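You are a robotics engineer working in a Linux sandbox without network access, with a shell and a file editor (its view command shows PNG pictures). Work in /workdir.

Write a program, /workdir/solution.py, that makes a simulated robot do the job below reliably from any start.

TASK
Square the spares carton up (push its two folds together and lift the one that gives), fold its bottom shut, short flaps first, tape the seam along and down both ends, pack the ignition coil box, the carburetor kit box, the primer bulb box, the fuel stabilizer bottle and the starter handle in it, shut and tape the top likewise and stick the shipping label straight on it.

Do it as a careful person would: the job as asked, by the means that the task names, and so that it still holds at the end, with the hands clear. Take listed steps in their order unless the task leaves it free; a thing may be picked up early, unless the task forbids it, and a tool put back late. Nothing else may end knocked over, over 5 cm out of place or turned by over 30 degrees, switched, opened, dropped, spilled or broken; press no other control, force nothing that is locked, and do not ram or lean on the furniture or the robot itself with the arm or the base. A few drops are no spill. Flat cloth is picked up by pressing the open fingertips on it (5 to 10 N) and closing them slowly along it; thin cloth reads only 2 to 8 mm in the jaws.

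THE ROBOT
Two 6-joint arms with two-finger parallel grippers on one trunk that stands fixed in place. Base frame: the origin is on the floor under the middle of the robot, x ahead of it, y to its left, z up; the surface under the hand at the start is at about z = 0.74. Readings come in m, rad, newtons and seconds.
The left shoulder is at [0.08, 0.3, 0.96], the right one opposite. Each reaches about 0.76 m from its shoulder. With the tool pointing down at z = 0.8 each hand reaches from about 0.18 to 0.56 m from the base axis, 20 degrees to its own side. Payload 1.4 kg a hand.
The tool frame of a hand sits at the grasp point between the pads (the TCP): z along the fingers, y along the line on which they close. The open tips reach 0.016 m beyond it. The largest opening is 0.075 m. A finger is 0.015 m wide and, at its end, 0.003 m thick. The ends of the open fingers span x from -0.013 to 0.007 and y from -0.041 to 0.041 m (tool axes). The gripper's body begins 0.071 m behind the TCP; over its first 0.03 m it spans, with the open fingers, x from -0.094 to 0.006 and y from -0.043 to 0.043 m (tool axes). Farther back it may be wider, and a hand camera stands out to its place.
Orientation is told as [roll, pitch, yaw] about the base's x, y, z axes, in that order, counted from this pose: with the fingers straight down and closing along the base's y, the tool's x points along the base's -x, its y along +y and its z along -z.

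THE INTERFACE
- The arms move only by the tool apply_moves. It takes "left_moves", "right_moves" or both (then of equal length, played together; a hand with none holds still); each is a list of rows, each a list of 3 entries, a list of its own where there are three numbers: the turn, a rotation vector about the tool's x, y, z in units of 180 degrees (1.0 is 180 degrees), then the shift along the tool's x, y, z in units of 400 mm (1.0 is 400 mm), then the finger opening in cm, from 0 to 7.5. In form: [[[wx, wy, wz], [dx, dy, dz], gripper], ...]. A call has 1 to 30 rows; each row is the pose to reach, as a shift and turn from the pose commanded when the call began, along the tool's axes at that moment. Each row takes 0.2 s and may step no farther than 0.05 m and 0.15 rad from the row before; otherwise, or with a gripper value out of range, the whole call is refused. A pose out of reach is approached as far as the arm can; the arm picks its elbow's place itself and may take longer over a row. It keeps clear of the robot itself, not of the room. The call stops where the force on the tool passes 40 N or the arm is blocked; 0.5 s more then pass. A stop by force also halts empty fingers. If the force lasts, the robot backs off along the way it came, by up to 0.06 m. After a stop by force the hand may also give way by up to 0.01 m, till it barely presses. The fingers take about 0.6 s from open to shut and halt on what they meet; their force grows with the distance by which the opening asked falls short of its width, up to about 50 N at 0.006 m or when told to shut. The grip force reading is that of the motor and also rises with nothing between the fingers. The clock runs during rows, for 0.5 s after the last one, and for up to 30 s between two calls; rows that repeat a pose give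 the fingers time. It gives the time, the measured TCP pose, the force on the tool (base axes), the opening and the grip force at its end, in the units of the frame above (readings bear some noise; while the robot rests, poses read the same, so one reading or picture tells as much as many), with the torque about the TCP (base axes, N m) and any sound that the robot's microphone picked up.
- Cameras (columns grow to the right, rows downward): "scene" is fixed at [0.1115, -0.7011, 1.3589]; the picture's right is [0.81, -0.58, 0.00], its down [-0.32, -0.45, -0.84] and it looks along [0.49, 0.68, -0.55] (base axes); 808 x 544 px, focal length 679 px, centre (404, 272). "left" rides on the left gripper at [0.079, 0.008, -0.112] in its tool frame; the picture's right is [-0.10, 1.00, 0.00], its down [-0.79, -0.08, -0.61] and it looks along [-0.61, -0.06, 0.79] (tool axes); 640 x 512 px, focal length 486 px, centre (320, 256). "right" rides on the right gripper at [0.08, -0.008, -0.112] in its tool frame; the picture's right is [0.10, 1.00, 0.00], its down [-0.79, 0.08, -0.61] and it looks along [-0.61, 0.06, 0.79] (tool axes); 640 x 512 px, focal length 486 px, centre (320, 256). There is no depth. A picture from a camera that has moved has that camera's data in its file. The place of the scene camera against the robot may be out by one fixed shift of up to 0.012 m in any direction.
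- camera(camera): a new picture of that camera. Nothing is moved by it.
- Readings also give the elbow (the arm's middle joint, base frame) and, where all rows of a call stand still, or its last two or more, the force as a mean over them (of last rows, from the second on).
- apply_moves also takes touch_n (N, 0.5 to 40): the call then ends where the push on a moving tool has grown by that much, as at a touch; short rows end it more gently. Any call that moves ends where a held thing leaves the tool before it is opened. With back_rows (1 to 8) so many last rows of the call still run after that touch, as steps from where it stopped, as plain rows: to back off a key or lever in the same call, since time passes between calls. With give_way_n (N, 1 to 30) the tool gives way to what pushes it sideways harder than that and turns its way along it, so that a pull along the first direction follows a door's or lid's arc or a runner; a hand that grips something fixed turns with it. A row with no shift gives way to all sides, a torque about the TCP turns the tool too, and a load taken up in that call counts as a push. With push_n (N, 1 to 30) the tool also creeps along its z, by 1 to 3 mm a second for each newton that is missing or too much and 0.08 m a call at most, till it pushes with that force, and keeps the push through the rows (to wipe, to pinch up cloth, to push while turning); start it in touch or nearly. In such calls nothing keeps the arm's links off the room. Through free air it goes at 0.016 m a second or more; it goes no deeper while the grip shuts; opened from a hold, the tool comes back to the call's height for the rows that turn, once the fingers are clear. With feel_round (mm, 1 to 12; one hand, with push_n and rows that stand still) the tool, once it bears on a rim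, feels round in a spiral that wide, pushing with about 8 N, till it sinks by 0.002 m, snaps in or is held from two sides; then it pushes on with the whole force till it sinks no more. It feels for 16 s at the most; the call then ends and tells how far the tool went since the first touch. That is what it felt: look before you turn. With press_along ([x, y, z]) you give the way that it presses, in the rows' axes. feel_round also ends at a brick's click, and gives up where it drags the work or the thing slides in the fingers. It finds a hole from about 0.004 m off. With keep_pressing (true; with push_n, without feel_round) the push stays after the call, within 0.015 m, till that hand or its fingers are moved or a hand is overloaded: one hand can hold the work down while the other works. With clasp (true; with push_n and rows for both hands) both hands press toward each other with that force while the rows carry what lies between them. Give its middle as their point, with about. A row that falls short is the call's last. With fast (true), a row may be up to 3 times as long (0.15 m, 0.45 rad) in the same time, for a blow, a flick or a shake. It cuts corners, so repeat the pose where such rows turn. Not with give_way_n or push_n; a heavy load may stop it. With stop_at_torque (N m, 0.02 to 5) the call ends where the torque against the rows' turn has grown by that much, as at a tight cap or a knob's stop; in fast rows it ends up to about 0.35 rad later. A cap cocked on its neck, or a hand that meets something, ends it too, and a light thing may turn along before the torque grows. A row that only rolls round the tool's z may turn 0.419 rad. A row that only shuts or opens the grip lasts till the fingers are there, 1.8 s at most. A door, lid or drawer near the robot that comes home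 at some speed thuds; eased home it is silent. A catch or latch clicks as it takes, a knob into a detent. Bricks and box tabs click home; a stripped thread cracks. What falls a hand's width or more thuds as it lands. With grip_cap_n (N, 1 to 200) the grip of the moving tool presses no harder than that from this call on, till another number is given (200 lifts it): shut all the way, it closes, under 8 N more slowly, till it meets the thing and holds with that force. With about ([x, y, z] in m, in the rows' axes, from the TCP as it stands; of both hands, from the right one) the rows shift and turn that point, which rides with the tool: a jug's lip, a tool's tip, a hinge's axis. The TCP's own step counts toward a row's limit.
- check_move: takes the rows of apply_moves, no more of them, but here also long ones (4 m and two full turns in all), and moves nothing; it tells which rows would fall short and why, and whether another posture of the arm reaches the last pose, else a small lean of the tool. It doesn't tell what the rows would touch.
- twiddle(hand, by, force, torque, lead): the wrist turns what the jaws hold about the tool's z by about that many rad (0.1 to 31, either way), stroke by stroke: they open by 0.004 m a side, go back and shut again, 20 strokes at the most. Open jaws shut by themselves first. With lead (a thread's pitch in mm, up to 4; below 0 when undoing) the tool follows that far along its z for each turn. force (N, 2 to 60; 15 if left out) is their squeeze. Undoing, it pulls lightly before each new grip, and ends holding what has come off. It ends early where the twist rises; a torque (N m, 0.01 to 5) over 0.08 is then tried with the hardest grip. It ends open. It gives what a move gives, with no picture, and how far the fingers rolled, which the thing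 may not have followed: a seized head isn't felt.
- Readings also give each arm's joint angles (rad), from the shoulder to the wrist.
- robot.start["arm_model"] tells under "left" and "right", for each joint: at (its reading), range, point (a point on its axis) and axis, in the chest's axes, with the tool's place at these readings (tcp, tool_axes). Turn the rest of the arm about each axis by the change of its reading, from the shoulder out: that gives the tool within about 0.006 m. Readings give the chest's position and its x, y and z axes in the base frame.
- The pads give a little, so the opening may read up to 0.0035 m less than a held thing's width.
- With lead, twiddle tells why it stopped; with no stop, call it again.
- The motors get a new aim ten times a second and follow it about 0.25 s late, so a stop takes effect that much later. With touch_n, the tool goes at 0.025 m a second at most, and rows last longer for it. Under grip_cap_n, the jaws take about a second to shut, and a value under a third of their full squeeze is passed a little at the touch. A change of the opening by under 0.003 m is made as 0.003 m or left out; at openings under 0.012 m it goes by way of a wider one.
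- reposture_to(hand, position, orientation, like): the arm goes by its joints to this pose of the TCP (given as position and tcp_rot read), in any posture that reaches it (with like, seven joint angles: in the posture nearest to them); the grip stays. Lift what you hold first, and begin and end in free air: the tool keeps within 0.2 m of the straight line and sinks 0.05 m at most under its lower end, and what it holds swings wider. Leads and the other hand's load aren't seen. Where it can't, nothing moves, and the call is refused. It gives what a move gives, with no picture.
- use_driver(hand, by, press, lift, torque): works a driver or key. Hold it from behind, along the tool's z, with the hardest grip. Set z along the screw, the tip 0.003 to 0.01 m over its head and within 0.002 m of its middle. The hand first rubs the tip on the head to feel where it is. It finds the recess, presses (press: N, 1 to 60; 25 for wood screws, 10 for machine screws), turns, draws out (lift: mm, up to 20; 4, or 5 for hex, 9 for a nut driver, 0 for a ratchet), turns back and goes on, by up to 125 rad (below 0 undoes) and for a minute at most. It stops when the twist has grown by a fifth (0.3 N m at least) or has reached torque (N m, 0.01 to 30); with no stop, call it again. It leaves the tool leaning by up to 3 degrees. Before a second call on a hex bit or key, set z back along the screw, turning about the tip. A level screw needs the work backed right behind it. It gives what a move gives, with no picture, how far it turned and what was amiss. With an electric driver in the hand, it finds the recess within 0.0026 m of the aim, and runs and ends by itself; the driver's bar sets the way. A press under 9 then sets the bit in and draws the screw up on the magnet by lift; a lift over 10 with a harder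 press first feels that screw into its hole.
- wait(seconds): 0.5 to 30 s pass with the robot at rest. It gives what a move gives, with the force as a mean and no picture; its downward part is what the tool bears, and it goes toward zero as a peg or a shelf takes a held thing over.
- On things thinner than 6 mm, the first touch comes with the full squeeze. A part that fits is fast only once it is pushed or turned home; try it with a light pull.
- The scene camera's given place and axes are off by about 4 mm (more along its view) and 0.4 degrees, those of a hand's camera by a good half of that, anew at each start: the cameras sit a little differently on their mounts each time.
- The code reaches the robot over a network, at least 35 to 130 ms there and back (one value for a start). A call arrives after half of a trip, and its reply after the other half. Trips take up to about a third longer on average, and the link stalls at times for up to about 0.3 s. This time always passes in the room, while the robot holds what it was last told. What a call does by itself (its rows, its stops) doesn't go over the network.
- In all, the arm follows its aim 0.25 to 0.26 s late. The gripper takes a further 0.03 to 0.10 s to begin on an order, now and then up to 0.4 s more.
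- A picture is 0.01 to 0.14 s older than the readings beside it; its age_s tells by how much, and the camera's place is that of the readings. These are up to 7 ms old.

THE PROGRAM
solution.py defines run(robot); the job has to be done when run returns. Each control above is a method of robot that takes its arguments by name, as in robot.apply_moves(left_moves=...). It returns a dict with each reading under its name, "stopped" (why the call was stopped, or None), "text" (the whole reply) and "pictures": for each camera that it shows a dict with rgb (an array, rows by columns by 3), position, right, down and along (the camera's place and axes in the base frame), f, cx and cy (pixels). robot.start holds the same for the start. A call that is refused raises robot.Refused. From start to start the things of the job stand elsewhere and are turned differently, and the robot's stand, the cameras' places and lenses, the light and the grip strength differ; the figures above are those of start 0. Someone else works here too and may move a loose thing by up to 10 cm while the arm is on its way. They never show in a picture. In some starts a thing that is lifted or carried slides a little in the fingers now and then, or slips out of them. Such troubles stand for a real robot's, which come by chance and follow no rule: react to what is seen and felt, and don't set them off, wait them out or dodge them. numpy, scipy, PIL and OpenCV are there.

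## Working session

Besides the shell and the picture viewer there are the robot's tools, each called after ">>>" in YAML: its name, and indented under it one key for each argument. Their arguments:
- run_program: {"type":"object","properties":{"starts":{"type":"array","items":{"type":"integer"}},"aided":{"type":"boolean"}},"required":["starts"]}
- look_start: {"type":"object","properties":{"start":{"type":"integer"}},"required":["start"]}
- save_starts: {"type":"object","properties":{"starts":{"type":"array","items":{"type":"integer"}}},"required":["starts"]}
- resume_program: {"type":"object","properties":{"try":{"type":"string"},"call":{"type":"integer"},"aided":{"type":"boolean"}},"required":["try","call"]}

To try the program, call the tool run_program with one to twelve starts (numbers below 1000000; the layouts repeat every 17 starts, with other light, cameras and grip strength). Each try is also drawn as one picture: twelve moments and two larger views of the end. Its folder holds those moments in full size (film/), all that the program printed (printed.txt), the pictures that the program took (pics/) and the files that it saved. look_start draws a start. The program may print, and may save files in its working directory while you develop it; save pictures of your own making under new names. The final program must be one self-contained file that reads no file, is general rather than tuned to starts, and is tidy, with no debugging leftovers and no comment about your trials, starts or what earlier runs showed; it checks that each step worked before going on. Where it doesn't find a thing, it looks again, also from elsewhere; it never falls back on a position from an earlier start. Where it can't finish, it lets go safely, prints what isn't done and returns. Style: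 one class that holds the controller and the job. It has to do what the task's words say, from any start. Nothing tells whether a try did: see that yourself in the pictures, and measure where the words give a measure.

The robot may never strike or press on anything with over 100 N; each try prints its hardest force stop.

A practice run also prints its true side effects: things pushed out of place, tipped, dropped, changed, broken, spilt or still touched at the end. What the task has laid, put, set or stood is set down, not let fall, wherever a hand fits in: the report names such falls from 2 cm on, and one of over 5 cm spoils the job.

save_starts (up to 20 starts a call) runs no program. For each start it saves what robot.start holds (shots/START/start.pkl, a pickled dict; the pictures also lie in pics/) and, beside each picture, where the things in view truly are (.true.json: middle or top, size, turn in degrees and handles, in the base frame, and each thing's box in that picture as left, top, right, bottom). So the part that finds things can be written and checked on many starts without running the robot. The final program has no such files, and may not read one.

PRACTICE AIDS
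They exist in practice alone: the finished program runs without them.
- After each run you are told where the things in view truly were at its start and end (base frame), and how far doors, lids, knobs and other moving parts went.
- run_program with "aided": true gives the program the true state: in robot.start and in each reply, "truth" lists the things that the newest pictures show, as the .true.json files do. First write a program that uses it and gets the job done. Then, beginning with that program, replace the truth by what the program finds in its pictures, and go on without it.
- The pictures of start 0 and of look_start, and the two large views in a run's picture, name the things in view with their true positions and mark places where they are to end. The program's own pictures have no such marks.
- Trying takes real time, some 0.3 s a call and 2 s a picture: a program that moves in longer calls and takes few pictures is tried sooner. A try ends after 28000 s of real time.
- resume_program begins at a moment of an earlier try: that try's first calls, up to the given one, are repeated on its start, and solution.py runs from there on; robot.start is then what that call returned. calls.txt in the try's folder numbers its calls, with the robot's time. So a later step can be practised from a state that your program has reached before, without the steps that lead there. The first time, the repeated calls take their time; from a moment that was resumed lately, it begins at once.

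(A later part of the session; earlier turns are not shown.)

View /workdir/v/a.png

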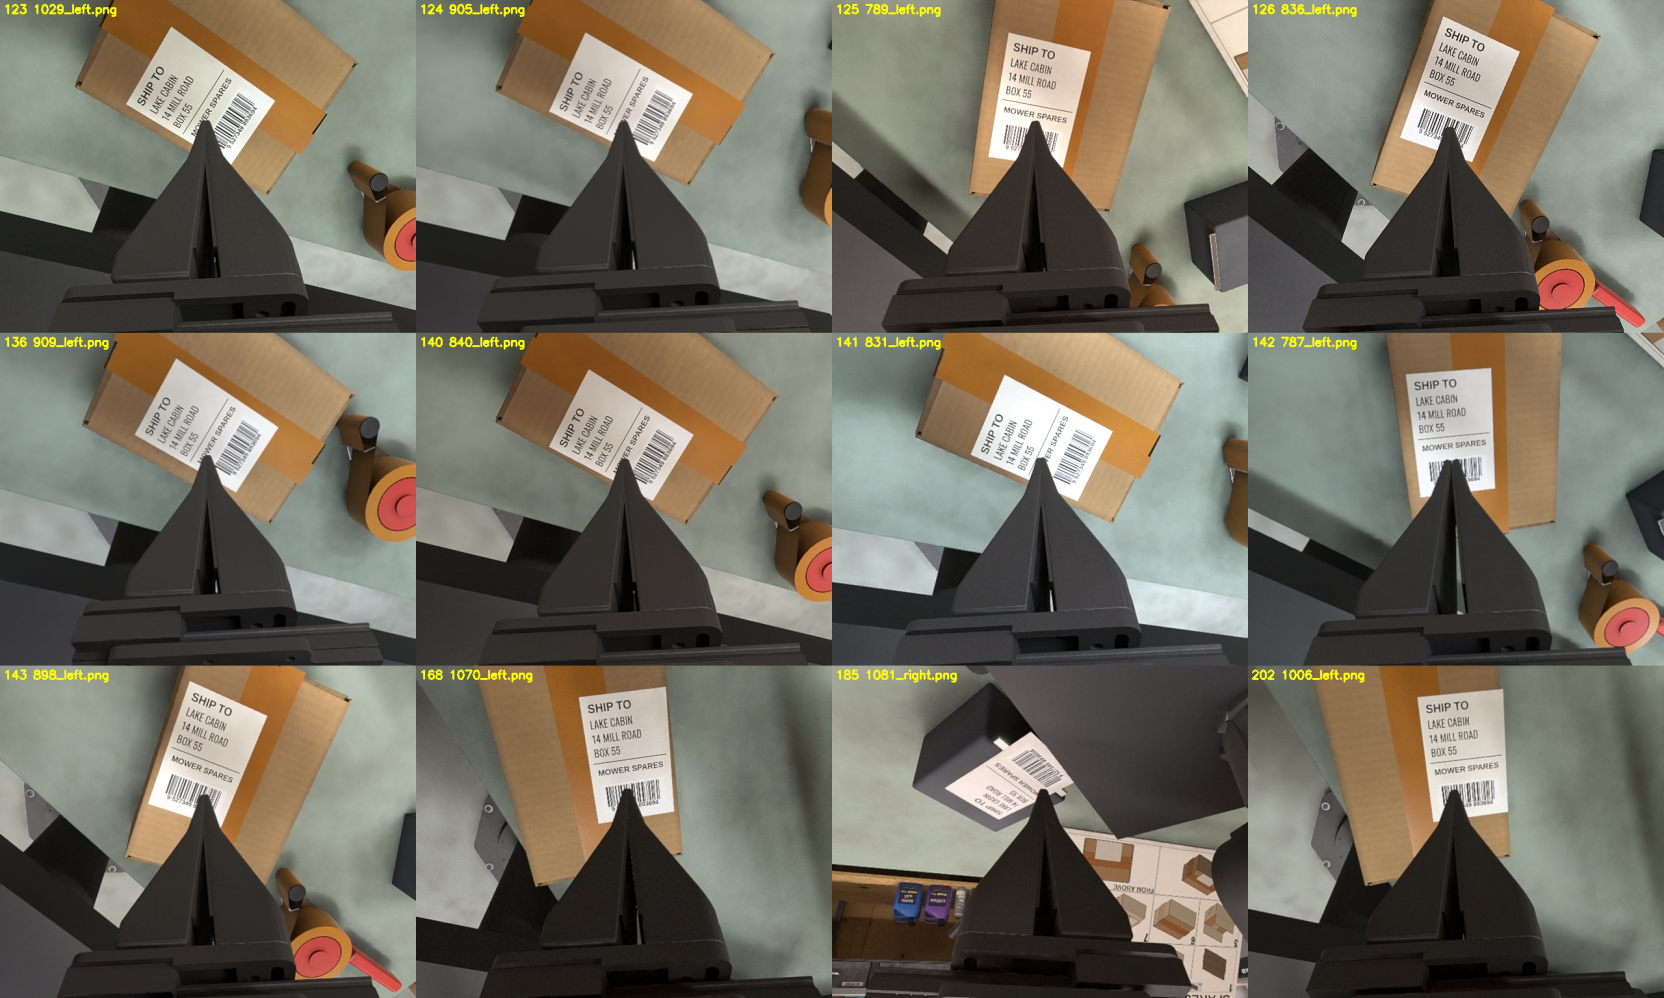

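```bash
cd /workdir && python3 mk.py && python3 lint.py 130; cp solution.py tmp/final_112.py; rm -rf tmp/src_112; cp -r src tmp/src_112; cat src/j_run.py; sed -n 265,375p src/d_move.py
```

```text
2432 lines; long: []

    # ------------------------------------------------------------ the whole job

    def open_top(self):
        self.stand(TOP, self.across)
        self.splay(TOP, SHORT, -80)

    def let_go(self):
        """Takes the hands off what they touch, and sets down what they hold where it came from."""
        self.move({h: [(*self.pose(h), None, ZERO)] for h in HANDS}, speed=0.05, strict=False)
        for h in HANDS:
            self.back_off(h)
        for h, hand in self.hand.items():
            if hand.load in WARES:
                self.put(h, self.homes[hand.load])

    def recover(self):
        """Lets go, and looks at the carton and for what has fallen. What fell over the carton and isn't beside it lies in it."""
        self.let_go()
        if self.across:
            self.see_carton()
        if self.astray:
            name, h = self.astray
            try:
                self.see(name, h)
            except RuntimeError:
                if name in SPARES and not self.packed(name):
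                    raise
            if name in SPARES:
                self.homes.pop(name, None)
            self.astray = None

    def attempt(self, step, *args):
        """Does a step; after a failure it lets go, looks and tries again. Tells whether the step was done."""
        for self.failures in range(7):
            try:
                if self.failures:
                    self.recover()
                step(*args)
                return True
            except Exception as trouble:
                print("Trouble:", trouble)
                self.note()  #D
        return False

    def begin(self):
        self.survey()
        self.choose_places()

    def steps(self):
        def shut(end, name):
            return [(f"folding the {name}'s short flaps", self.shut_short, end),
                    (f"folding the {name}'s long flaps", self.shut_long, end), (f"taping the {name}", self.tape, end)]

        return [("finding the things", self.begin), ("squaring the carton up", self.square_up), *shut(BOTTOM, "bottom"),
                ("standing the carton upright", self.open_top), *[(f"packing the {name}", self.pack, name) for name in SPARES],
                *shut(TOP, "top"), ("labelling the carton", self.label), ("making sure of the label", self.check_label)]

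    def work(self, steps):
        while steps and self.attempt(*steps[0][1:]):
            self.mark(steps[0][0])  #D
            steps = steps[1:]
        if steps:
            self.attempt(self.return_label if self.hand["right"].load == "label" else self.let_go)
        undone = [step[0] for step in steps] + ["putting the tape gun back"] * (not self.attempt(self.return_gun))
        if undone:
            print("Not done:", ", ".join(undone))
        for h in HANDS:
            self.attempt(self.park, h)
            alone = {h: self.best(h, *stages_of(option, h)) for h in option}
            first = min(option, key=lambda h: alone[h][1])
            picks, least = {first: alone[first][0]}, alone[first][1]
            if least > worth and OTHER[first] in option:
                k, (stages, costs) = picks[first], stages_of(option, OTHER[first])
                others = [self.balls(first, self.solve(first, p[k], R[k])[0], 0) for p, R, *_ in stages_of(option, first)[0]]
                picks[OTHER[first]], second = self.best(OTHER[first], [(*s, other) for s, other in zip(stages, others)], costs)
                least = min(least, second)
            if least > worth:
                found, worth = (option, picks), least
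        return found, worth

    def route(self, h, goal, grip):
        """Postures that lead to the goal posture clear of everything, or None. What the hand holds is carried low.

        Near its ends the way may be as tight as they are: for the loose things and for the rest apart."""
        arm, start, grip = self.arm[h], self.hand[h].q, max(grip, self.hand[h].grip)
        groups = [(self.obstacles(*self.things), self.balls(OTHER[h])), (self.obstacles("carton")[len(FURNITURE):],)]
        ends = self.balls(h, np.array([start, goal]), grip)
        end_gaps = np.stack([self.gaps(ends, *group) for group in groups], 1)

        def line(a, b):
            return np.linspace(a, b, int(np.abs(b - a).max() / 0.04) + 2)[1:]

        def margins(q):
            return inverse(arm, *forward(arm, q)[:2])[1]

        def clear(q, room):
            balls = self.balls(h, q, grip)
            need = np.min([gap[:, None] - 0.002 + 0.15 * norm(balls[0] - at) for at, gap in zip(ends[0], end_gaps)], 0)
            gaps = np.array([self.gaps(balls, *group) for group in groups])
            return (gaps > np.minimum(need, room)).all((0, 2)) & (margins(q) > min(0.08, least) - 0.01)

        def backed_off(q):
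            p, R = self.pose_at(h, q)
            shifts = [d * way for d in (0.04, 0.08, 0.12, 0.16) for way in (UP, -R[:, 2], unit(UP - R[:, 2]))]
            near, margin = self.solve(h, p + np.array(shifts), np.array([R] * len(shifts)))
            return near[margin > 0.02]

        def stations(count, room):
            """Postures with room to spare round the straight way, half of them not far over the table."""
            shares = np.clip(self.random.uniform(-0.3, 1.3, (2 * count, 1)), 0, 1)
            q = start + (goal - start) * shares + self.random.normal(0, 0.55 * self.random.random((2 * count, 1)), (2 * count, 6))
            p, R, _, _ = forward(arm, q[count:])
            q[count:] = inverse(arm, np.c_[p[:, :2], self.random.uniform(0.85, 1.15, count)], R)[0]
            q = np.clip(q, arm.range[:, 0] + 0.05, arm.range[:, 1] - 0.05)
            return [posture for part in np.array_split(q, count // 100) for posture in part[clear(part, room + 0.013)]]

        def shortest(nodes, room):
            lengths = (np.abs(nodes[:, None] - nodes) * vec(2, 2, 1.5, 1, 1, 0.8)).max(2)
            high = 5 * np.maximum(forward(arm, nodes)[0][:, 2] - 0.95, 0) * bool(self.hand[h].load)
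            linked = lengths <= np.sort(lengths)[:, :30].max(1, keepdims=True)
            costs, tried = csr_matrix((linked | linked.T) * (lengths + 0.1) * (1 + high + high[:, None])), set()
            for _ in range(400):
                onward, way = dijkstra(costs, indices=1, return_predecessors=True)[1], [0]
                while way[-1] not in (1, -9999):
                    way.append(onward[way[-1]])
                if way[-1] != 1:
                    return None
                for a, b in set(zip(way, way[1:])) - tried:
                    tried.add((a, b))
                    if not clear(line(nodes[a], nodes[b]), room).all():
                        costs[a, b] = costs[b, a] = np.inf
                        way = []
                if way:
                    return np.concatenate([line(nodes[a], nodes[b]) for a, b in zip(way, way[1:])])
            return None

        least = margins(np.array([start, goal])).min()
        for count, room in [(1000, 0.05)] * (self.hand[h].load == "tape gun") + [(300, 0.034), (300, 0.022), (700, 0.022)]:
            if clear(line(start, goal), room).all():
                return line(start, goal)
            way = shortest(np.array([start, goal, *backed_off(start), *backed_off(goal), *stations(count, room)]), room)
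            if way is not None:
                return way
        return None

    def travel(self, h, p, R, grip=None):
        """Takes a hand to a pose through free air."""
        hand = self.hand[h]
        grip = hand.grip if grip is None else grip
        goal, margin = self.solve(h, p, R)
        for _ in range(3 if margin[0] > -0.02 else 0):
            way = self.route(h, goal[0], grip)
            if way is None:
                self.back_off(h)
                continue
            way = np.r_[[hand.q], way]
            places, axes, _, _ = forward(self.arm[h], way)
            steps = np.max([norm(np.diff(places, axis=0)) / 0.045, np.abs(np.diff(way, axis=0)).max(1) / 0.14,
                            norm(rotvec_of(axes[:-1].transpose(0, 2, 1) @ axes[1:])) / 0.135], 0)
            run = np.r_[0, np.cumsum(steps + 1e-9)]
            at = np.r_[np.linspace(0, max(run[-1] - 0.4, 0), int(run[-1]) + 2)[1:], run[-1]]
            q = np.stack([np.interp(at, run, joint) for joint in way.T], 1)
            hand.trim = np.zeros(6)
            if self.play({h: (q, [grip] * len(q), np.zeros((len(q), 3)))}):
                return
        raise RuntimeError(f"the {h} hand found no free way")

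    def reach(self, ways):
        """Takes the hands to the beginnings of their ways on the carton, in whichever order works."""
        for first in sorted(ways, key=lambda h: norm(self.aim(OTHER[h])[0] - ways[h][0][0]), reverse=True):
            if len(ways) > 1 and self.route(first, self.solve(first, *ways[first][0][:2])[0][0], ways[first][0][2]) is not None:
                break
        else:
            self.park(OTHER[first])
        for h in sorted(ways, key=lambda h: h != first):
            self.travel(h, *ways[h][0][:3])
        self.check_carton()

    def back_off(self, h):
```

>>> run_program:
  starts: [219,236,253,127,128,129,130,131,132,133,135,137]
  aided: false

```text
start 219: the program ran to its end; ended at 1783 s after 971 calls; force stops 0; side effects: none; picture: runs/112_start219/film.png
truly, at the start (base frame, m): ignition coil box middle [0.477, -0.168, 0.758], turned 41.0 degrees; spares carton inside top [0.266, -0.223, 0.818], turned -125.0 degrees; carburetor kit box middle [0.6, -0.028, 0.752], turned 48.0 degrees; primer bulb box middle [0.513, 0.047, 0.756], turned 43.0 degrees; fuel stabilizer bottle middle [0.357, 0.067, 0.753], turned -119.0 degrees; starter handle middle [0.368, -0.039, 0.75], turned 42.0 degrees; shipping label middle [0.053, -0.526, 0.815], turned -157.0 degrees; spares carton back top flap middle [0.287, -0.42, 0.751], turned to 0.0 degrees (shut 90.0, open 0.0); leaflet middle [0.486, -0.491, 0.873], turned -137.0 degrees; spares carton front top flap middle [0.372, -0.296, 0.742], turned to 0.0 degrees (shut 90.0, open 0.0); spares carton left top flap middle [0.386, -0.269, 0.748], turned to 0.0 degrees (shut 90.0, open 0.0); spares carton back wall middle [0.216, -0.37, 0.751], turned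 to 178.0 degrees (shut 90.0, open 0.0); spares carton left wall middle [0.318, -0.222, 0.748], turned to 2.0 degrees (shut 90.0, open 0.0); spares carton left bottom flap middle [0.25, -0.175, 0.748], turned to 0.0 degrees (shut 90.0, open 0.0); label feeder middle [0.063, -0.55, 0.777], turned -157.0 degrees
truly, at the end (base frame, m): spares carton middle [0.324, 0.055, 0.79], turned 47.0 degrees; shipping label middle [0.404, -0.021, 0.84], turned -44.0 degrees; leaflet middle [0.486, -0.491, 0.873], turned -137.0 degrees; label feeder middle [0.063, -0.55, 0.777], turned -157.0 degrees
truly, parts that move: spares carton back top flap turns from 90 (shut) to 0 (open) degrees: 0 at the start, -1.6 to 90.3 on the way, 90.2 at the end; spares carton front top flap turns from 90 (shut) to 0 (open) degrees: 0 at the start, 0 to 90.3 on the way, 90.2 at the end; spares carton left top flap turns from 90 (shut) to 0 (open) degrees: 0 at the start, -79.4 to 142.1 on the way, 89.9 at the end; spares carton back wall turns from 90 (shut) to 0 (open) degrees: 178 at the start, 45 to 178 on the way, 92 at the end; spares carton left wall turns from 90 (shut) to 0 (open) degrees: 2 at the start, 2 to 135 on the way, 88 at the end; spares carton left bottom flap turns from 90 (shut) to 0 (open) degrees: 0 at the start, 0 to 156.5 on the way, 89.8 at the end; spares carton back bottom flap turns from 90 (shut) to 0 (open) degrees: 0 at the start, 0 to 90.5 on the way, 90 at the end; spares carton front bottom flap turns from 90 (shut) to 0 (open) degrees: 0 at the start, 0 to 90.4 on the way, 90 at the end

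start 236: the program ran to its end; ended at 1963 s after 1040 calls; force stops 0; side effects: none; picture: runs/112_start236/film.png
truly, at the start (base frame, m): spares carton middle [0.301, -0.247, 0.742], turned -125.0 degrees; ignition coil box middle [0.477, -0.168, 0.758], turned 41.0 degrees; spares carton inside top [0.266, -0.223, 0.818], turned -125.0 degrees; carburetor kit box middle [0.6, -0.028, 0.752], turned 48.0 degrees; primer bulb box middle [0.513, 0.047, 0.756], turned 43.0 degrees; fuel stabilizer bottle middle [0.357, 0.067, 0.753], turned -119.0 degrees; starter handle middle [0.368, -0.039, 0.75], turned 42.0 degrees; shipping label middle [0.053, -0.526, 0.815], turned -157.0 degrees; spares carton back top flap middle [0.287, -0.42, 0.751], turned to 0.0 degrees (shut 90.0, open 0.0); spares carton back wall middle [0.216, -0.37, 0.751], turned to 178.0 degrees (shut 90.0, open 0.0); spares carton front top flap middle [0.372, -0.296, 0.742], turned to 0.0 degrees (shut 90.0, open 0.0); leaflet middle [0.486, -0.491, 0.873], turned -137.0 degrees; spares carton back bottom flap middle [0.145, -0.321, 0.751], turned to 0.0 degrees (shut 90.0, open 0.0); spares carton left top flap middle [0.386, -0.269, 0.748], turned to 0.0 degrees (shut 90.0, open 0.0); spares carton left wall middle [0.318, -0.222, 0.748], turned to 2.0 degrees (shut 90.0, open 0.0); spares carton front bottom flap middle [0.23, -0.198, 0.742], turned to 0.0 degrees (shut 90.0, open 0.0)
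truly, at the end (base frame, m): spares carton middle [0.346, 0.075, 0.79], turned 28.0 degrees; shipping label middle [0.402, -0.019, 0.84], turned -64.0 degrees; leaflet middle [0.486, -0.491, 0.873], turned -137.0 degrees; label feeder middle [0.063, -0.55, 0.777], turned -157.0 degrees
truly, parts that move: spares carton back top flap turns from 90 (shut) to 0 (open) degrees: 0 at the start, -0.3 to 90.3 on the way, 90.3 at the end; spares carton back wall turns from 90 (shut) to 0 (open) degrees: 178 at the start, 45.3 to 178 on the way, 92.1 at the end; spares carton front top flap turns from 90 (shut) to 0 (open) degrees: 0 at the start, -0.3 to 90.3 on the way, 90.2 at the end; spares carton back bottom flap turns from 90 (shut) to 0 (open) degrees: 0 at the start, 0 to 90.5 on the way, 90 at the end; spares carton left top flap turns from 90 (shut) to 0 (open) degrees: 0 at the start, -81 to 142.1 on the way, 90 at the end; spares carton left wall turns from 90 (shut) to 0 (open) degrees: 2 at the start, 2 to 134.7 on the way, 87.9 at the end; spares carton front bottom flap turns from 90 (shut) to 0 (open) degrees: 0 at the start, 0 to 90.5 on the way, 90 at the end; spares carton right wall turns from 90 (shut) to 0 (open) degrees: 2 at the start, 2 to 134.7 on the way, 87.9 at the end
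Trouble: the tape didn't stick
Trouble: the tape didn't stick

start 253: the program ran to its end; ended at 1763 s after 932 calls; force stops 0; side effects: none; picture: runs/112_start253/film.png
truly, at the start (base frame, m): spares carton middle [0.301, -0.247, 0.742], turned -125.0 degrees; ignition coil box middle [0.477, -0.168, 0.758], turned 41.0 degrees; spares carton inside top [0.266, -0.223, 0.818], turned -125.0 degrees; carburetor kit box middle [0.6, -0.028, 0.752], turned 48.0 degrees; primer bulb box middle [0.513, 0.047, 0.756], turned 43.0 degrees; fuel stabilizer bottle middle [0.357, 0.067, 0.753], turned -119.0 degrees; starter handle middle [0.368, -0.039, 0.75], turned 42.0 degrees; shipping label middle [0.053, -0.526, 0.815], turned -157.0 degrees; spares carton back top flap middle [0.287, -0.42, 0.751], turned to 0.0 degrees (shut 90.0, open 0.0); leaflet middle [0.486, -0.491, 0.873], turned -137.0 degrees; spares carton back wall middle [0.216, -0.37, 0.751], turned to 178.0 degrees (shut 90.0, open 0.0); spares carton front top flap middle [0.372, -0.296, 0.742], turned to 0.0 degrees (shut 90.0, open 0.0); spares carton left top flap middle [0.386, -0.269, 0.748], turned to 0.0 degrees (shut 90.0, open 0.0); spares carton left wall middle [0.318, -0.222, 0.748], turned to 2.0 degrees (shut 90.0, open 0.0); spares carton back bottom flap middle [0.145, -0.321, 0.751], turned to 0.0 degrees (shut 90.0, open 0.0); spares carton front bottom flap middle [0.23, -0.198, 0.742], turned to 0.0 degrees (shut 90.0, open 0.0)
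truly, at the end (base frame, m): spares carton middle [0.349, 0.077, 0.79], turned 24.0 degrees; shipping label middle [0.398, -0.02, 0.84], turned -66.0 degrees; leaflet middle [0.486, -0.491, 0.873], turned -137.0 degrees; label feeder middle [0.063, -0.55, 0.777], turned -157.0 degrees
truly, parts that move: spares carton back top flap turns from 90 (shut) to 0 (open) degrees: 0 at the start, -0.3 to 90.4 on the way, 90.3 at the end; spares carton back wall turns from 90 (shut) to 0 (open) degrees: 178 at the start, 45.4 to 178 on the way, 91.6 at the end; spares carton front top flap turns from 90 (shut) to 0 (open) degrees: 0 at the start, 0 to 90.3 on the way, 90.2 at the end; spares carton left top flap turns from 90 (shut) to 0 (open) degrees: 0 at the start, -82.4 to 142.1 on the way, 90 at the end; spares carton left wall turns from 90 (shut) to 0 (open) degrees: 2 at the start, 2 to 134.6 on the way, 88.4 at the end; spares carton back bottom flap turns from 90 (shut) to 0 (open) degrees: 0 at the start, 0 to 90.4 on the way, 90 at the end; spares carton front bottom flap turns from 90 (shut) to 0 (open) degrees: 0 at the start, 0 to 90.5 on the way, 90 at the end; spares carton right wall turns from 90 (shut) to 0 (open) degrees: 2 at the start, 2 to 134.6 on the way, 88.4 at the end

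start 127: the program ran to its end; ended at 1435 s after 824 calls; force stops 0; side effects: none; picture: runs/112_start127/film.png
truly, at the start (base frame, m): spares carton middle [0.469, -0.048, 0.742], turned -111.0 degrees; ignition coil box middle [0.662, 0.144, 0.758], turned 93.0 degrees; spares carton inside top [0.43, -0.033, 0.818], turned -111.0 degrees; carburetor kit box middle [0.543, 0.235, 0.752], turned 86.0 degrees; primer bulb box middle [0.407, 0.41, 0.756], turned -54.0 degrees; fuel stabilizer bottle middle [0.487, 0.134, 0.753], turned 164.0 degrees; starter handle middle [0.415, 0.257, 0.75], turned -47.0 degrees; shipping label middle [0.525, -0.432, 0.815], turned -67.0 degrees; red tape gun middle [0.386, -0.465, 0.769], turned 88.0 degrees; spares carton left bottom flap middle [0.403, 0.01, 0.748], turned to 0.0 degrees (shut 90.0, open 0.0); spares carton front bottom flap middle [0.388, -0.017, 0.742], turned to 0.0 degrees (shut 90.0, open 0.0); spares carton left wall middle [0.48, -0.02, 0.748], turned to 2.0 degrees (shut 90.0, open 0.0); label feeder middle [0.549, -0.422, 0.777], turned -67.0 degrees; spares carton right wall middle [0.405, -0.216, 0.744], turned to 2.0 degrees (shut 90.0, open 0.0); spares carton right bottom flap middle [0.328, -0.187, 0.744], turned to -0.0 degrees (shut 90.0, open 0.0); spares carton left top flap middle [0.557, -0.049, 0.748], turned to 0.0 degrees (shut 90.0, open 0.0)
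truly, at the end (base frame, m): spares carton middle [0.46, -0.018, 0.79], turned -101.0 degrees; shipping label middle [0.364, 0.002, 0.84], turned -14.0 degrees; red tape gun middle [0.392, -0.465, 0.769], turned 85.0 degrees; label feeder middle [0.549, -0.422, 0.777], turned -67.0 degrees; spares carton right wall middle [0.363, -0.11, 0.79], turned to 88.0 degrees (shut 90.0, open 0.0); spares carton right top flap middle [0.369, -0.072, 0.834], turned to 90.0 degrees (shut 90.0, open 0.0)
truly, parts that move: spares carton left bottom flap turns from 90 (shut) to 0 (open) degrees: 0 at the start, 0 to 153.2 on the way, 89.7 at the end; spares carton front bottom flap turns from 90 (shut) to 0 (open) degrees: 0 at the start, 0 to 90.4 on the way, 90 at the end; spares carton left wall turns from 90 (shut) to 0 (open) degrees: 2 at the start, 2 to 135 on the way, 88 at the end; spares carton right wall turns from 90 (shut) to 0 (open) degrees: 2 at the start, 2 to 135 on the way, 88 at the end; spares carton right bottom flap turns from 90 (shut) to 0 (open) degrees: -0 at the start, -0 to 156.2 on the way, 89.7 at the end; spares carton left top flap turns from 90 (shut) to 0 (open) degrees: 0 at the start, -78.6 to 142 on the way, 90 at the end; spares carton back wall turns from 90 (shut) to 0 (open) degrees: 178 at the start, 45 to 178 on the way, 92 at the end; spares carton back bottom flap turns from 90 (shut) to 0 (open) degrees: 0 at the start, 0 to 90.4 on the way, 90.2 at the end

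start 128: the program ran to its end; ended at 1475 s after 831 calls; force stops 0; side effects: none; picture: runs/112_start128/film.png
truly, at the start (base frame, m): spares carton middle [0.494, 0.106, 0.742], turned -120.0 degrees; ignition coil box middle [0.692, 0.196, 0.758], turned -58.0 degrees; spares carton inside top [0.457, 0.127, 0.818], turned -120.0 degrees; carburetor kit box middle [0.557, 0.508, 0.752], turned 56.0 degrees; primer bulb box middle [0.731, 0.374, 0.756], turned -136.0 degrees; fuel stabilizer bottle middle [0.702, 0.518, 0.753], turned 102.0 degrees; starter handle middle [0.552, 0.4, 0.75], turned -60.0 degrees; shipping label middle [0.657, -0.282, 0.815], turned -77.0 degrees; spares carton right bottom flap middle [0.332, -0.009, 0.744], turned to -0.0 degrees (shut 90.0, open 0.0); spares carton back bottom flap middle [0.344, 0.019, 0.751], turned to 0.0 degrees (shut 90.0, open 0.0); spares carton right wall middle [0.403, -0.05, 0.744], turned to 2.0 degrees (shut 90.0, open 0.0); spares carton back wall middle [0.418, -0.024, 0.751], turned to 178.0 degrees (shut 90.0, open 0.0); spares carton back top flap middle [0.493, -0.067, 0.751], turned to 0.0 degrees (shut 90.0, open 0.0); spares carton front bottom flap middle [0.419, 0.149, 0.742], turned to 0.0 degrees (shut 90.0, open 0.0); spares carton left bottom flap middle [0.437, 0.173, 0.748], turned to 0.0 degrees (shut 90.0, open 0.0); spares carton left wall middle [0.509, 0.132, 0.748], turned to 2.0 degrees (shut 90.0, open 0.0)
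truly, at the end (base frame, m): spares carton middle [0.462, -0.013, 0.79], turned -99.0 degrees; shipping label middle [0.36, 0.003, 0.84], turned -10.0 degrees; red tape gun middle [0.493, -0.374, 0.769], turned 92.0 degrees; spares carton right wall middle [0.369, -0.108, 0.79], turned to 89.0 degrees (shut 90.0, open 0.0); spares carton left wall middle [0.403, 0.103, 0.79], turned to 89.0 degrees (shut 90.0, open 0.0)
truly, parts that move: spares carton right bottom flap turns from 90 (shut) to 0 (open) degrees: -0 at the start, -0 to 150.9 on the way, 89.7 at the end; spares carton back bottom flap turns from 90 (shut) to 0 (open) degrees: 0 at the start, -1.5 to 90.5 on the way, 90 at the end; spares carton right wall turns from 90 (shut) to 0 (open) degrees: 2 at the start, 2 to 134.6 on the way, 89 at the end; spares carton back wall turns from 90 (shut) to 0 (open) degrees: 178 at the start, 45.4 to 178 on the way, 91 at the end; spares carton back top flap turns from 90 (shut) to 0 (open) degrees: 0 at the start, -0.2 to 90.3 on the way, 90.3 at the end; spares carton front bottom flap turns from 90 (shut) to 0 (open) degrees: 0 at the start, -0.1 to 90.6 on the way, 90 at the end; spares carton left bottom flap turns from 90 (shut) to 0 (open) degrees: 0 at the start, 0 to 156.9 on the way, 89.7 at the end; spares carton left wall turns from 90 (shut) to 0 (open) degrees: 2 at the start, 2 to 134.6 on the way, 89 at the end
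Trouble: the carburetor kit box wasn't gripped as it should be

start 129: the program ran to its end; ended at 3660 s after 2063 calls; force stops 0; side effects: none; picture: runs/112_start129/film.png
truly, at the start (base frame, m): spares carton middle [0.324, 0.02, 0.742], turned -77.0 degrees; ignition coil box middle [0.505, 0.271, 0.758], turned -173.0 degrees; spares carton inside top [0.283, 0.01, 0.818], turned -77.0 degrees; carburetor kit box middle [0.61, 0.449, 0.752], turned 174.0 degrees; primer bulb box middle [0.407, 0.209, 0.756], turned -81.0 degrees; fuel stabilizer bottle middle [0.523, 0.159, 0.753], turned -35.0 degrees; starter handle middle [0.384, 0.3, 0.75], turned -178.0 degrees; shipping label middle [0.56, -0.419, 0.815], turned -53.0 degrees; spares carton left bottom flap middle [0.237, 0.031, 0.748], turned to 0.0 degrees (shut 90.0, open 0.0); spares carton front bottom flap middle [0.24, 0.0, 0.742], turned to 0.0 degrees (shut 90.0, open 0.0); spares carton left wall middle [0.317, 0.049, 0.748], turned to 2.0 degrees (shut 90.0, open 0.0); spares carton back bottom flap middle [0.273, -0.146, 0.751], turned to 0.0 degrees (shut 90.0, open 0.0); spares carton back wall middle [0.357, -0.126, 0.751], turned to 178.0 degrees (shut 90.0, open 0.0); spares carton left top flap middle [0.397, 0.067, 0.748], turned to 0.0 degrees (shut 90.0, open 0.0); spares carton front top flap middle [0.408, 0.039, 0.742], turned to 0.0 degrees (shut 90.0, open 0.0); spares carton back top flap middle [0.441, -0.107, 0.751], turned to 0.0 degrees (shut 90.0, open 0.0)
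truly, at the end (base frame, m): spares carton middle [0.483, -0.002, 0.79], turned -94.0 degrees; shipping label middle [0.382, -0.003, 0.84], turned -5.0 degrees; red tape gun middle [0.26, -0.277, 0.786], turned 93.0 degrees; label feeder middle [0.581, -0.403, 0.777], turned -53.0 degrees; spares carton left wall middle [0.413, 0.11, 0.79], turned to 90.1 degrees (shut 90.0, open 0.0)
truly, parts that move: spares carton left bottom flap turns from 90 (shut) to 0 (open) degrees: 0 at the start, 0 to 149.7 on the way, 89.7 at the end; spares carton front bottom flap turns from 90 (shut) to 0 (open) degrees: 0 at the start, -0.2 to 90.5 on the way, 90 at the end; spares carton left wall turns from 90 (shut) to 0 (open) degrees: 2 at the start, 2 to 135 on the way, 90.1 at the end; spares carton back bottom flap turns from 90 (shut) to 0 (open) degrees: 0 at the start, -0.1 to 90.5 on the way, 90 at the end; spares carton back wall turns from 90 (shut) to 0 (open) degrees: 178 at the start, 45 to 178 on the way, 89.9 at the end; spares carton left top flap turns from 90 (shut) to 0 (open) degrees: 0 at the start, -81.3 to 142 on the way, 90 at the end; spares carton front top flap turns from 90 (shut) to 0 (open) degrees: 0 at the start, -0.1 to 90.3 on the way, 90.2 at the end; spares carton back top flap turns from 90 (shut) to 0 (open) degrees: 0 at the start, 0 to 90.3 on the way, 90.3 at the end
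Trouble: the tape gun has slipped out of the right hand
Trouble: the starter handle has slipped out of the left hand
Trouble: the tape gun has slipped out of the right hand
Trouble: the tape gun isn't to be seen
Trouble: the tape gun isn't to be seen
Trouble: the tape gun isn't to be seen
Trouble: the tape gun isn't to be seen
Trouble: the tape gun isn't to be seen
Trouble: the tape gun isn't to be seen
Trouble: the tape gun isn't to be seen
Trouble: the tape gun isn't to be seen
Trouble: the tape gun isn't to be seen
Trouble: the tape gun isn't to be seen
Not done: putting the tape gun back

start 130: the program ran to its end; ended at 1428 s after 798 calls; force stops 0; side effects: none; picture: runs/112_start130/film.png
truly, at the start (base frame, m): spares carton middle [0.357, -0.042, 0.742], turned -72.0 degrees; ignition coil box middle [0.556, 0.406, 0.758], turned -121.0 degrees; spares carton inside top [0.317, -0.055, 0.818], turned -72.0 degrees; carburetor kit box middle [0.365, 0.366, 0.752], turned -43.0 degrees; primer bulb box middle [0.461, 0.346, 0.756], turned -63.0 degrees; fuel stabilizer bottle middle [0.518, 0.221, 0.753], turned 12.0 degrees; starter handle middle [0.29, 0.228, 0.75], turned 21.0 degrees; shipping label middle [0.597, -0.464, 0.815], turned -95.0 degrees; spares carton left bottom flap middle [0.269, -0.039, 0.748], turned to 0.0 degrees (shut 90.0, open 0.0); spares carton front bottom flap middle [0.275, -0.069, 0.742], turned to 0.0 degrees (shut 90.0, open 0.0); spares carton left wall middle [0.348, -0.014, 0.748], turned to 2.0 degrees (shut 90.0, open 0.0); spares carton back bottom flap middle [0.321, -0.211, 0.751], turned to 0.0 degrees (shut 90.0, open 0.0); spares carton back wall middle [0.403, -0.185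, 0.751], turned to 178.0 degrees (shut 90.0, open 0.0); spares carton left top flap middle [0.426, 0.012, 0.748], turned to 0.0 degrees (shut 90.0, open 0.0); spares carton front top flap middle [0.439, -0.016, 0.742], turned to 0.0 degrees (shut 90.0, open 0.0); spares carton right bottom flap middle [0.334, -0.239, 0.744], turned to -0.0 degrees (shut 90.0, open 0.0)
truly, at the end (base frame, m): spares carton middle [0.471, -0.015, 0.79], turned -101.0 degrees; shipping label middle [0.37, 0.006, 0.84], turned -11.0 degrees; red tape gun middle [0.419, -0.418, 0.769], turned 81.0 degrees; spares carton right wall middle [0.376, -0.106, 0.79], turned to 89.9 degrees (shut 90.0, open 0.0); label feeder middle [0.623, -0.467, 0.777], turned -95.0 degrees
truly, parts that move: spares carton left bottom flap turns from 90 (shut) to 0 (open) degrees: 0 at the start, 0 to 147.8 on the way, 89.7 at the end; spares carton front bottom flap turns from 90 (shut) to 0 (open) degrees: 0 at the start, 0 to 90.6 on the way, 90 at the end; spares carton left wall turns from 90 (shut) to 0 (open) degrees: 2 at the start, 2 to 135 on the way, 89.9 at the end; spares carton back bottom flap turns from 90 (shut) to 0 (open) degrees: 0 at the start, 0 to 90.6 on the way, 90 at the end; spares carton back wall turns from 90 (shut) to 0 (open) degrees: 178 at the start, 45 to 178 on the way, 90.1 at the end; spares carton left top flap turns from 90 (shut) to 0 (open) degrees: 0 at the start, -82.2 to 142 on the way, 90 at the end; spares carton front top flap turns from 90 (shut) to 0 (open) degrees: 0 at the start, -0.2 to 90.3 on the way, 90.2 at the end; spares carton right bottom flap turns from 90 (shut) to 0 (open) degrees: -0 at the start, -0 to 156.7 on the way, 89.7 at the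 end

start 131: the program ran to its end; ended at 1960 s after 1179 calls; force stops 0; side effects: none; picture: runs/112_start131/film.png
truly, at the start (base frame, m): spares carton middle [0.388, 0.091, 0.742], turned -83.0 degrees; ignition coil box middle [0.239, 0.435, 0.758], turned -26.0 degrees; spares carton inside top [0.346, 0.087, 0.818], turned -83.0 degrees; carburetor kit box middle [0.579, 0.285, 0.752], turned -11.0 degrees; primer bulb box middle [0.475, 0.264, 0.756], turned 150.0 degrees; fuel stabilizer bottle middle [0.408, 0.419, 0.753], turned 40.0 degrees; starter handle middle [0.286, 0.279, 0.75], turned -57.0 degrees; shipping label middle [0.423, -0.383, 0.815], turned -61.0 degrees; spares carton back bottom flap middle [0.319, -0.067, 0.751], turned to 0.0 degrees (shut 90.0, open 0.0); spares carton front bottom flap middle [0.302, 0.082, 0.742], turned to 0.0 degrees (shut 90.0, open 0.0); spares carton left bottom flap middle [0.303, 0.112, 0.748], turned to 0.0 degrees (shut 90.0, open 0.0); spares carton back wall middle [0.405, -0.057, 0.751], turned to 178.0 degrees (shut 90.0, open 0.0); spares carton left wall middle [0.384, 0.121, 0.748], turned to 2.0 degrees (shut 90.0, open 0.0); spares carton back top flap middle [0.491, -0.048, 0.751], turned to 0.0 degrees (shut 90.0, open 0.0); spares carton left top flap middle [0.466, 0.131, 0.748], turned to 0.0 degrees (shut 90.0, open 0.0); spares carton front top flap middle [0.474, 0.101, 0.742], turned to 0.0 degrees (shut 90.0, open 0.0)
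truly, at the end (base frame, m): spares carton middle [0.388, 0.091, 0.742], turned -83.0 degrees; ignition coil box middle [0.239, 0.435, 0.758], turned -26.0 degrees; spares carton inside top [0.346, 0.087, 0.818], turned -83.0 degrees; carburetor kit box middle [0.579, 0.285, 0.752], turned -11.0 degrees; primer bulb box middle [0.376, 0.281, 0.756], turned 151.0 degrees; fuel stabilizer bottle middle [0.408, 0.419, 0.753], turned 40.0 degrees; starter handle middle [0.55, 0.45, 0.75], turned -163.0 degrees; shipping label middle [0.423, -0.383, 0.815], turned -61.0 degrees; red tape gun middle [0.248, -0.333, 0.769], turned 94.0 degrees; label feeder middle [0.446, -0.371, 0.777], turned -61.0 degrees
truly, parts that move: spares carton back bottom flap turns from 90 (shut) to 0 (open) degrees: 0 at the start, 0 to 0 on the way, 0 at the end; spares carton front bottom flap turns from 90 (shut) to 0 (open) degrees: 0 at the start, 0 to 0 on the way, 0 at the end; spares carton left bottom flap turns from 90 (shut) to 0 (open) degrees: 0 at the start, 0 to 0 on the way, 0 at the end; spares carton back wall turns from 90 (shut) to 0 (open) degrees: 178 at the start, 178 to 178 on the way, 178 at the end; spares carton left wall turns from 90 (shut) to 0 (open) degrees: 2 at the start, 2 to 2 on the way, 2 at the end; spares carton back top flap turns from 90 (shut) to 0 (open) degrees: 0 at the start, 0 to 0 on the way, 0 at the end; spares carton left top flap turns from 90 (shut) to 0 (open) degrees: 0 at the start, 0 to 0 on the way, 0 at the end; spares carton front top flap turns from 90 (shut) to 0 (open) degrees: 0 at the start, 0 to 0 on the way, 0 at the end
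Trouble: the work place couldn't be cleared
Trouble: the work place couldn't be cleared
Trouble: the work place couldn't be cleared
Trouble: the work place couldn't be cleared
Trouble: the work place couldn't be cleared
Trouble: the work place couldn't be cleared
Trouble: the work place couldn't be cleared
Not done: squaring the carton up, folding the bottom's short flaps, folding the bottom's long flaps, taping the bottom, standing the carton upright, packing the carburetor kit box, packing the fuel stabilizer bottle, packing the ignition coil box, packing the primer bulb box, packing the starter handle, folding the top's short flaps, folding the top's long flaps, taping the top, labelling the carton, making sure of the label

start 132: the program ran to its end; ended at 1387 s after 780 calls; force stops 0; side effects: none; picture: runs/112_start132/film.png
truly, at the start (base frame, m): ignition coil box middle [0.455, 0.232, 0.758], turned -61.0 degrees; spares carton inside top [0.242, 0.104, 0.818], turned -81.0 degrees; carburetor kit box middle [0.508, 0.401, 0.752], turned -146.0 degrees; primer bulb box middle [0.655, 0.314, 0.756], turned 81.0 degrees; fuel stabilizer bottle middle [0.545, -0.009, 0.753], turned -105.0 degrees; starter handle middle [0.375, 0.38, 0.75], turned -84.0 degrees; shipping label middle [0.466, -0.295, 0.815], turned -100.0 degrees; red tape gun middle [0.288, -0.43, 0.769], turned 88.0 degrees; spares carton left top flap middle [0.36, 0.154, 0.748], turned to 0.0 degrees (shut 90.0, open 0.0); label feeder middle [0.491, -0.3, 0.777], turned -100.0 degrees; spares carton left wall middle [0.279, 0.14, 0.748], turned to 2.0 degrees (shut 90.0, open 0.0); spares carton front top flap middle [0.369, 0.125, 0.742], turned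 to 0.0 degrees (shut 90.0, open 0.0); spares carton left bottom flap middle [0.198, 0.127, 0.748], turned to 0.0 degrees (shut 90.0, open 0.0); spares carton front bottom flap middle [0.199, 0.096, 0.742], turned to 0.0 degrees (shut 90.0, open 0.0); spares carton right bottom flap middle [0.232, -0.081, 0.744], turned to -0.0 degrees (shut 90.0, open 0.0); spares carton right wall middle [0.313, -0.067, 0.744], turned to 2.0 degrees (shut 90.0, open 0.0)
truly, at the end (base frame, m): spares carton middle [0.466, -0.012, 0.79], turned -101.0 degrees; shipping label middle [0.363, 0.01, 0.84], turned -14.0 degrees; red tape gun middle [0.284, -0.43, 0.769], turned 86.0 degrees; label feeder middle [0.491, -0.3, 0.777], turned -100.0 degrees; spares carton right wall middle [0.37, -0.104, 0.79], turned to 88.3 degrees (shut 90.0, open 0.0); spares carton right top flap middle [0.376, -0.067, 0.834], turned to 90.0 degrees (shut 90.0, open 0.0)
truly, parts that move: spares carton left top flap turns from 90 (shut) to 0 (open) degrees: 0 at the start, -80.5 to 138.5 on the way, 90 at the end; spares carton left wall turns from 90 (shut) to 0 (open) degrees: 2 at the start, 2 to 134.8 on the way, 88.3 at the end; spares carton front top flap turns from 90 (shut) to 0 (open) degrees: 0 at the start, 0 to 90.3 on the way, 90.2 at the end; spares carton left bottom flap turns from 90 (shut) to 0 (open) degrees: 0 at the start, 0 to 157.6 on the way, 89.8 at the end; spares carton front bottom flap turns from 90 (shut) to 0 (open) degrees: 0 at the start, 0 to 90.5 on the way, 90.2 at the end; spares carton right bottom flap turns from 90 (shut) to 0 (open) degrees: -0 at the start, -0 to 152.6 on the way, 89.7 at the end; spares carton right wall turns from 90 (shut) to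 0 (open) degrees: 2 at the start, 2 to 134.8 on the way, 88.3 at the end; spares carton back bottom flap turns from 90 (shut) to 0 (open) degrees: 0 at the start, 0 to 90.4 on the way, 90.2 at the end

start 133: the program ran to its end; ended at 1187 s after 704 calls; force stops 0; side effects: none; picture: runs/112_start133/film.png
truly, at the start (base frame, m): spares carton middle [0.348, 0.061, 0.742], turned -63.0 degrees; ignition coil box middle [0.609, 0.107, 0.758], turned 85.0 degrees; spares carton inside top [0.31, 0.042, 0.818], turned -63.0 degrees; carburetor kit box middle [0.344, 0.293, 0.752], turned 163.0 degrees; primer bulb box middle [0.666, 0.382, 0.756], turned 68.0 degrees; fuel stabilizer bottle middle [0.376, 0.403, 0.753], turned 108.0 degrees; starter handle middle [0.453, 0.293, 0.75], turned 99.0 degrees; shipping label middle [0.657, -0.356, 0.815], turned -82.0 degrees; spares carton back bottom flap middle [0.338, -0.112, 0.751], turned to 0.0 degrees (shut 90.0, open 0.0); spares carton front bottom flap middle [0.271, 0.022, 0.742], turned to 0.0 degrees (shut 90.0, open 0.0); spares carton left bottom flap middle [0.261, 0.051, 0.748], turned to 0.0 degrees (shut 90.0, open 0.0); spares carton back wall middle [0.415, -0.073, 0.751], turned to 178.0 degrees (shut 90.0, open 0.0); spares carton left wall middle [0.334, 0.088, 0.748], turned to 2.0 degrees (shut 90.0, open 0.0); spares carton left top flap middle [0.408, 0.125, 0.748], turned to 0.0 degrees (shut 90.0, open 0.0); spares carton back top flap middle [0.492, -0.034, 0.751], turned to 0.0 degrees (shut 90.0, open 0.0); spares carton front top flap middle [0.425, 0.1, 0.742], turned to 0.0 degrees (shut 90.0, open 0.0)
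truly, at the end (base frame, m): spares carton middle [0.461, -0.026, 0.79], turned -94.0 degrees; ignition coil box middle [0.356, -0.02, 0.765], turned 87.0 degrees; carburetor kit box middle [0.413, -0.075, 0.759], turned 86.0 degrees; primer bulb box middle [0.418, 0.227, 0.756], turned -146.0 degrees; fuel stabilizer bottle middle [0.418, 0.019, 0.76], turned 92.0 degrees; starter handle middle [0.521, 0.376, 0.75], turned 101.0 degrees; shipping label middle [0.657, -0.356, 0.815], turned -82.0 degrees; red tape gun middle [0.381, -0.41, 0.769], turned 87.0 degrees; spares carton right top flap middle [0.377, -0.155, 0.863], turned to -41.2 degrees (shut 90.0, open 0.0); spares carton left top flap middle [0.392, 0.113, 0.858], turned to -52.0 degrees (shut 90.0, open 0.0); spares carton right wall middle [0.377, -0.13, 0.79], turned to 87.8 degrees (shut 90.0, open 0.0)
truly, parts that move: spares carton back bottom flap turns from 90 (shut) to 0 (open) degrees: 0 at the start, 0 to 90.4 on the way, 90.2 at the end; spares carton front bottom flap turns from 90 (shut) to 0 (open) degrees: 0 at the start, 0 to 90.5 on the way, 90.3 at the end; spares carton left bottom flap turns from 90 (shut) to 0 (open) degrees: 0 at the start, 0 to 156.5 on the way, 90 at the end; spares carton back wall turns from 90 (shut) to 0 (open) degrees: 178 at the start, 45 to 178 on the way, 92.2 at the end; spares carton left wall turns from 90 (shut) to 0 (open) degrees: 2 at the start, 2 to 135 on the way, 87.8 at the end; spares carton left top flap turns from 90 (shut) to 0 (open) degrees: 0 at the start, -98 to 3.6 on the way, -52 at the end; spares carton back top flap turns from 90 (shut) to 0 (open) degrees: 0 at the start, -0.4 to 1.5 on the way, 1.2 at the end; spares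 carton front top flap turns from 90 (shut) to 0 (open) degrees: 0 at the start, 0 to 4.4 on the way, 0.6 at the end
Trouble: the carton has been moved
Trouble: the carton can't be clasped
Trouble: the carton can't be clasped
Trouble: the carton can't be clasped
Trouble: the carton can't be clasped
Trouble: the carton can't be clasped
Trouble: the carton can't be clasped
Not done: packing the primer bulb box, packing the starter handle, folding the top's short flaps, folding the top's long flaps, taping the top, labelling the carton, making sure of the label

start 135: the program ran to its end; ended at 1340 s after 754 calls; force stops 0; side effects: none; picture: runs/112_start135/film.png
truly, at the start (base frame, m): spares carton middle [0.334, 0.103, 0.742], turned -83.0 degrees; ignition coil box middle [0.621, 0.263, 0.758], turned -125.0 degrees; spares carton inside top [0.293, 0.098, 0.818], turned -83.0 degrees; carburetor kit box middle [0.326, 0.469, 0.752], turned 43.0 degrees; primer bulb box middle [0.5, 0.224, 0.756], turned -19.0 degrees; fuel stabilizer bottle middle [0.627, 0.386, 0.753], turned -25.0 degrees; starter handle middle [0.385, 0.354, 0.75], turned -41.0 degrees; shipping label middle [0.633, -0.36, 0.815], turned -97.0 degrees; spares carton back bottom flap middle [0.267, -0.057, 0.751], turned to 0.0 degrees (shut 90.0, open 0.0); spares carton right bottom flap middle [0.274, -0.086, 0.744], turned to -0.0 degrees (shut 90.0, open 0.0); spares carton back wall middle [0.352, -0.046, 0.751], turned to 178.0 degrees (shut 90.0, open 0.0); spares carton right wall middle [0.356, -0.076, 0.744], turned to 2.0 degrees (shut 90.0, open 0.0); spares carton front bottom flap middle [0.249, 0.092, 0.742], turned to 0.0 degrees (shut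 90.0, open 0.0); spares carton left bottom flap middle [0.249, 0.123, 0.748], turned to 0.0 degrees (shut 90.0, open 0.0); spares carton back top flap middle [0.438, -0.036, 0.751], turned to 0.0 degrees (shut 90.0, open 0.0); spares carton left wall middle [0.331, 0.133, 0.748], turned to 2.0 degrees (shut 90.0, open 0.0)
truly, at the end (base frame, m): spares carton middle [0.447, -0.013, 0.79], turned -101.0 degrees; shipping label middle [0.351, 0.013, 0.84], turned -13.0 degrees; red tape gun middle [0.407, -0.422, 0.769], turned 97.0 degrees; spares carton right wall middle [0.35, -0.103, 0.79], turned to 88.9 degrees (shut 90.0, open 0.0); spares carton left wall middle [0.393, 0.106, 0.79], turned to 88.9 degrees (shut 90.0, open 0.0); spares carton right top flap middle [0.357, -0.066, 0.834], turned to 90.0 degrees (shut 90.0, open 0.0)
truly, parts that move: spares carton back bottom flap turns from 90 (shut) to 0 (open) degrees: 0 at the start, 0 to 90.4 on the way, 90.1 at the end; spares carton right bottom flap turns from 90 (shut) to 0 (open) degrees: -0 at the start, -0 to 148.5 on the way, 89.7 at the end; spares carton back wall turns from 90 (shut) to 0 (open) degrees: 178 at the start, 45 to 178 on the way, 91.1 at the end; spares carton right wall turns from 90 (shut) to 0 (open) degrees: 2 at the start, 2 to 135 on the way, 88.9 at the end; spares carton front bottom flap turns from 90 (shut) to 0 (open) degrees: 0 at the start, 0 to 90.5 on the way, 90 at the end; spares carton left bottom flap turns from 90 (shut) to 0 (open) degrees: 0 at the start, 0 to 157 on the way, 89.7 at the end; spares carton back top flap turns from 90 (shut) to 0 (open) degrees: 0 at the start, -0.2 to 90.3 on the way, 90.3 at the end; spares carton left wall turns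 from 90 (shut) to 0 (open) degrees: 2 at the start, 2 to 135 on the way, 88.9 at the end
Trouble: the ignition coil box has slipped out of the left hand

start 137: the program ran to its end; ended at 1398 s after 775 calls; force stops 0; side effects: none; picture: runs/112_start137/film.png
truly, at the start (base frame, m): spares carton middle [0.492, 0.053, 0.742], turned -87.0 degrees; ignition coil box middle [0.668, 0.385, 0.758], turned 84.0 degrees; spares carton inside top [0.45, 0.051, 0.818], turned -87.0 degrees; carburetor kit box middle [0.417, 0.221, 0.752], turned -174.0 degrees; primer bulb box middle [0.468, 0.463, 0.756], turned -85.0 degrees; fuel stabilizer bottle middle [0.589, 0.227, 0.753], turned -103.0 degrees; starter handle middle [0.314, 0.172, 0.75], turned 57.0 degrees; shipping label middle [0.553, -0.462, 0.815], turned -62.0 degrees; spares carton back bottom flap middle [0.412, -0.101, 0.751], turned to 0.0 degrees (shut 90.0, open 0.0); spares carton right bottom flap middle [0.417, -0.131, 0.744], turned to -0.0 degrees (shut 90.0, open 0.0); spares carton front bottom flap middle [0.405, 0.049, 0.742], turned to 0.0 degrees (shut 90.0, open 0.0); spares carton left bottom flap middle [0.408, 0.079, 0.748], turned to 0.0 degrees (shut 90.0, open 0.0); spares carton back wall middle [0.498, -0.097, 0.751], turned to 178.0 degrees (shut 90.0, open 0.0); spares carton right wall middle [0.5, -0.127, 0.744], turned to 2.0 degrees (shut 90.0, open 0.0); spares carton left wall middle [0.49, 0.083, 0.748], turned to 2.0 degrees (shut 90.0, open 0.0); red tape gun middle [0.353, -0.379, 0.769], turned 91.0 degrees
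truly, at the end (base frame, m): spares carton middle [0.457, -0.01, 0.79], turned -100.0 degrees; shipping label middle [0.36, 0.009, 0.84], turned -11.0 degrees; red tape gun middle [0.35, -0.373, 0.769], turned 90.0 degrees; label feeder middle [0.576, -0.45, 0.777], turned -62.0 degrees; spares carton right wall middle [0.363, -0.103, 0.79], turned to 89.1 degrees (shut 90.0, open 0.0); spares carton right top flap middle [0.369, -0.065, 0.834], turned to 90.0 degrees (shut 90.0, open 0.0)
truly, parts that move: spares carton back bottom flap turns from 90 (shut) to 0 (open) degrees: 0 at the start, 0 to 90.5 on the way, 90 at the end; spares carton right bottom flap turns from 90 (shut) to 0 (open) degrees: -0 at the start, -0 to 153.7 on the way, 89.7 at the end; spares carton front bottom flap turns from 90 (shut) to 0 (open) degrees: 0 at the start, 0 to 90.5 on the way, 90 at the end; spares carton left bottom flap turns from 90 (shut) to 0 (open) degrees: 0 at the start, 0 to 148.3 on the way, 89.7 at the end; spares carton back wall turns from 90 (shut) to 0 (open) degrees: 178 at the start, 45 to 178 on the way, 90.9 at the end; spares carton right wall turns from 90 (shut) to 0 (open) degrees: 2 at the start, 2 to 135 on the way, 89.1 at the end; spares carton left wall turns from 90 (shut) to 0 (open) degrees: 2 at the start, 2 to 135 on the way, 89.1 at the end; spares carton left top flap turns from 90 (shut) to 0 (open) degrees: 0 at the start, -77.2 to 142.1 on the way, 90 at the end
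```

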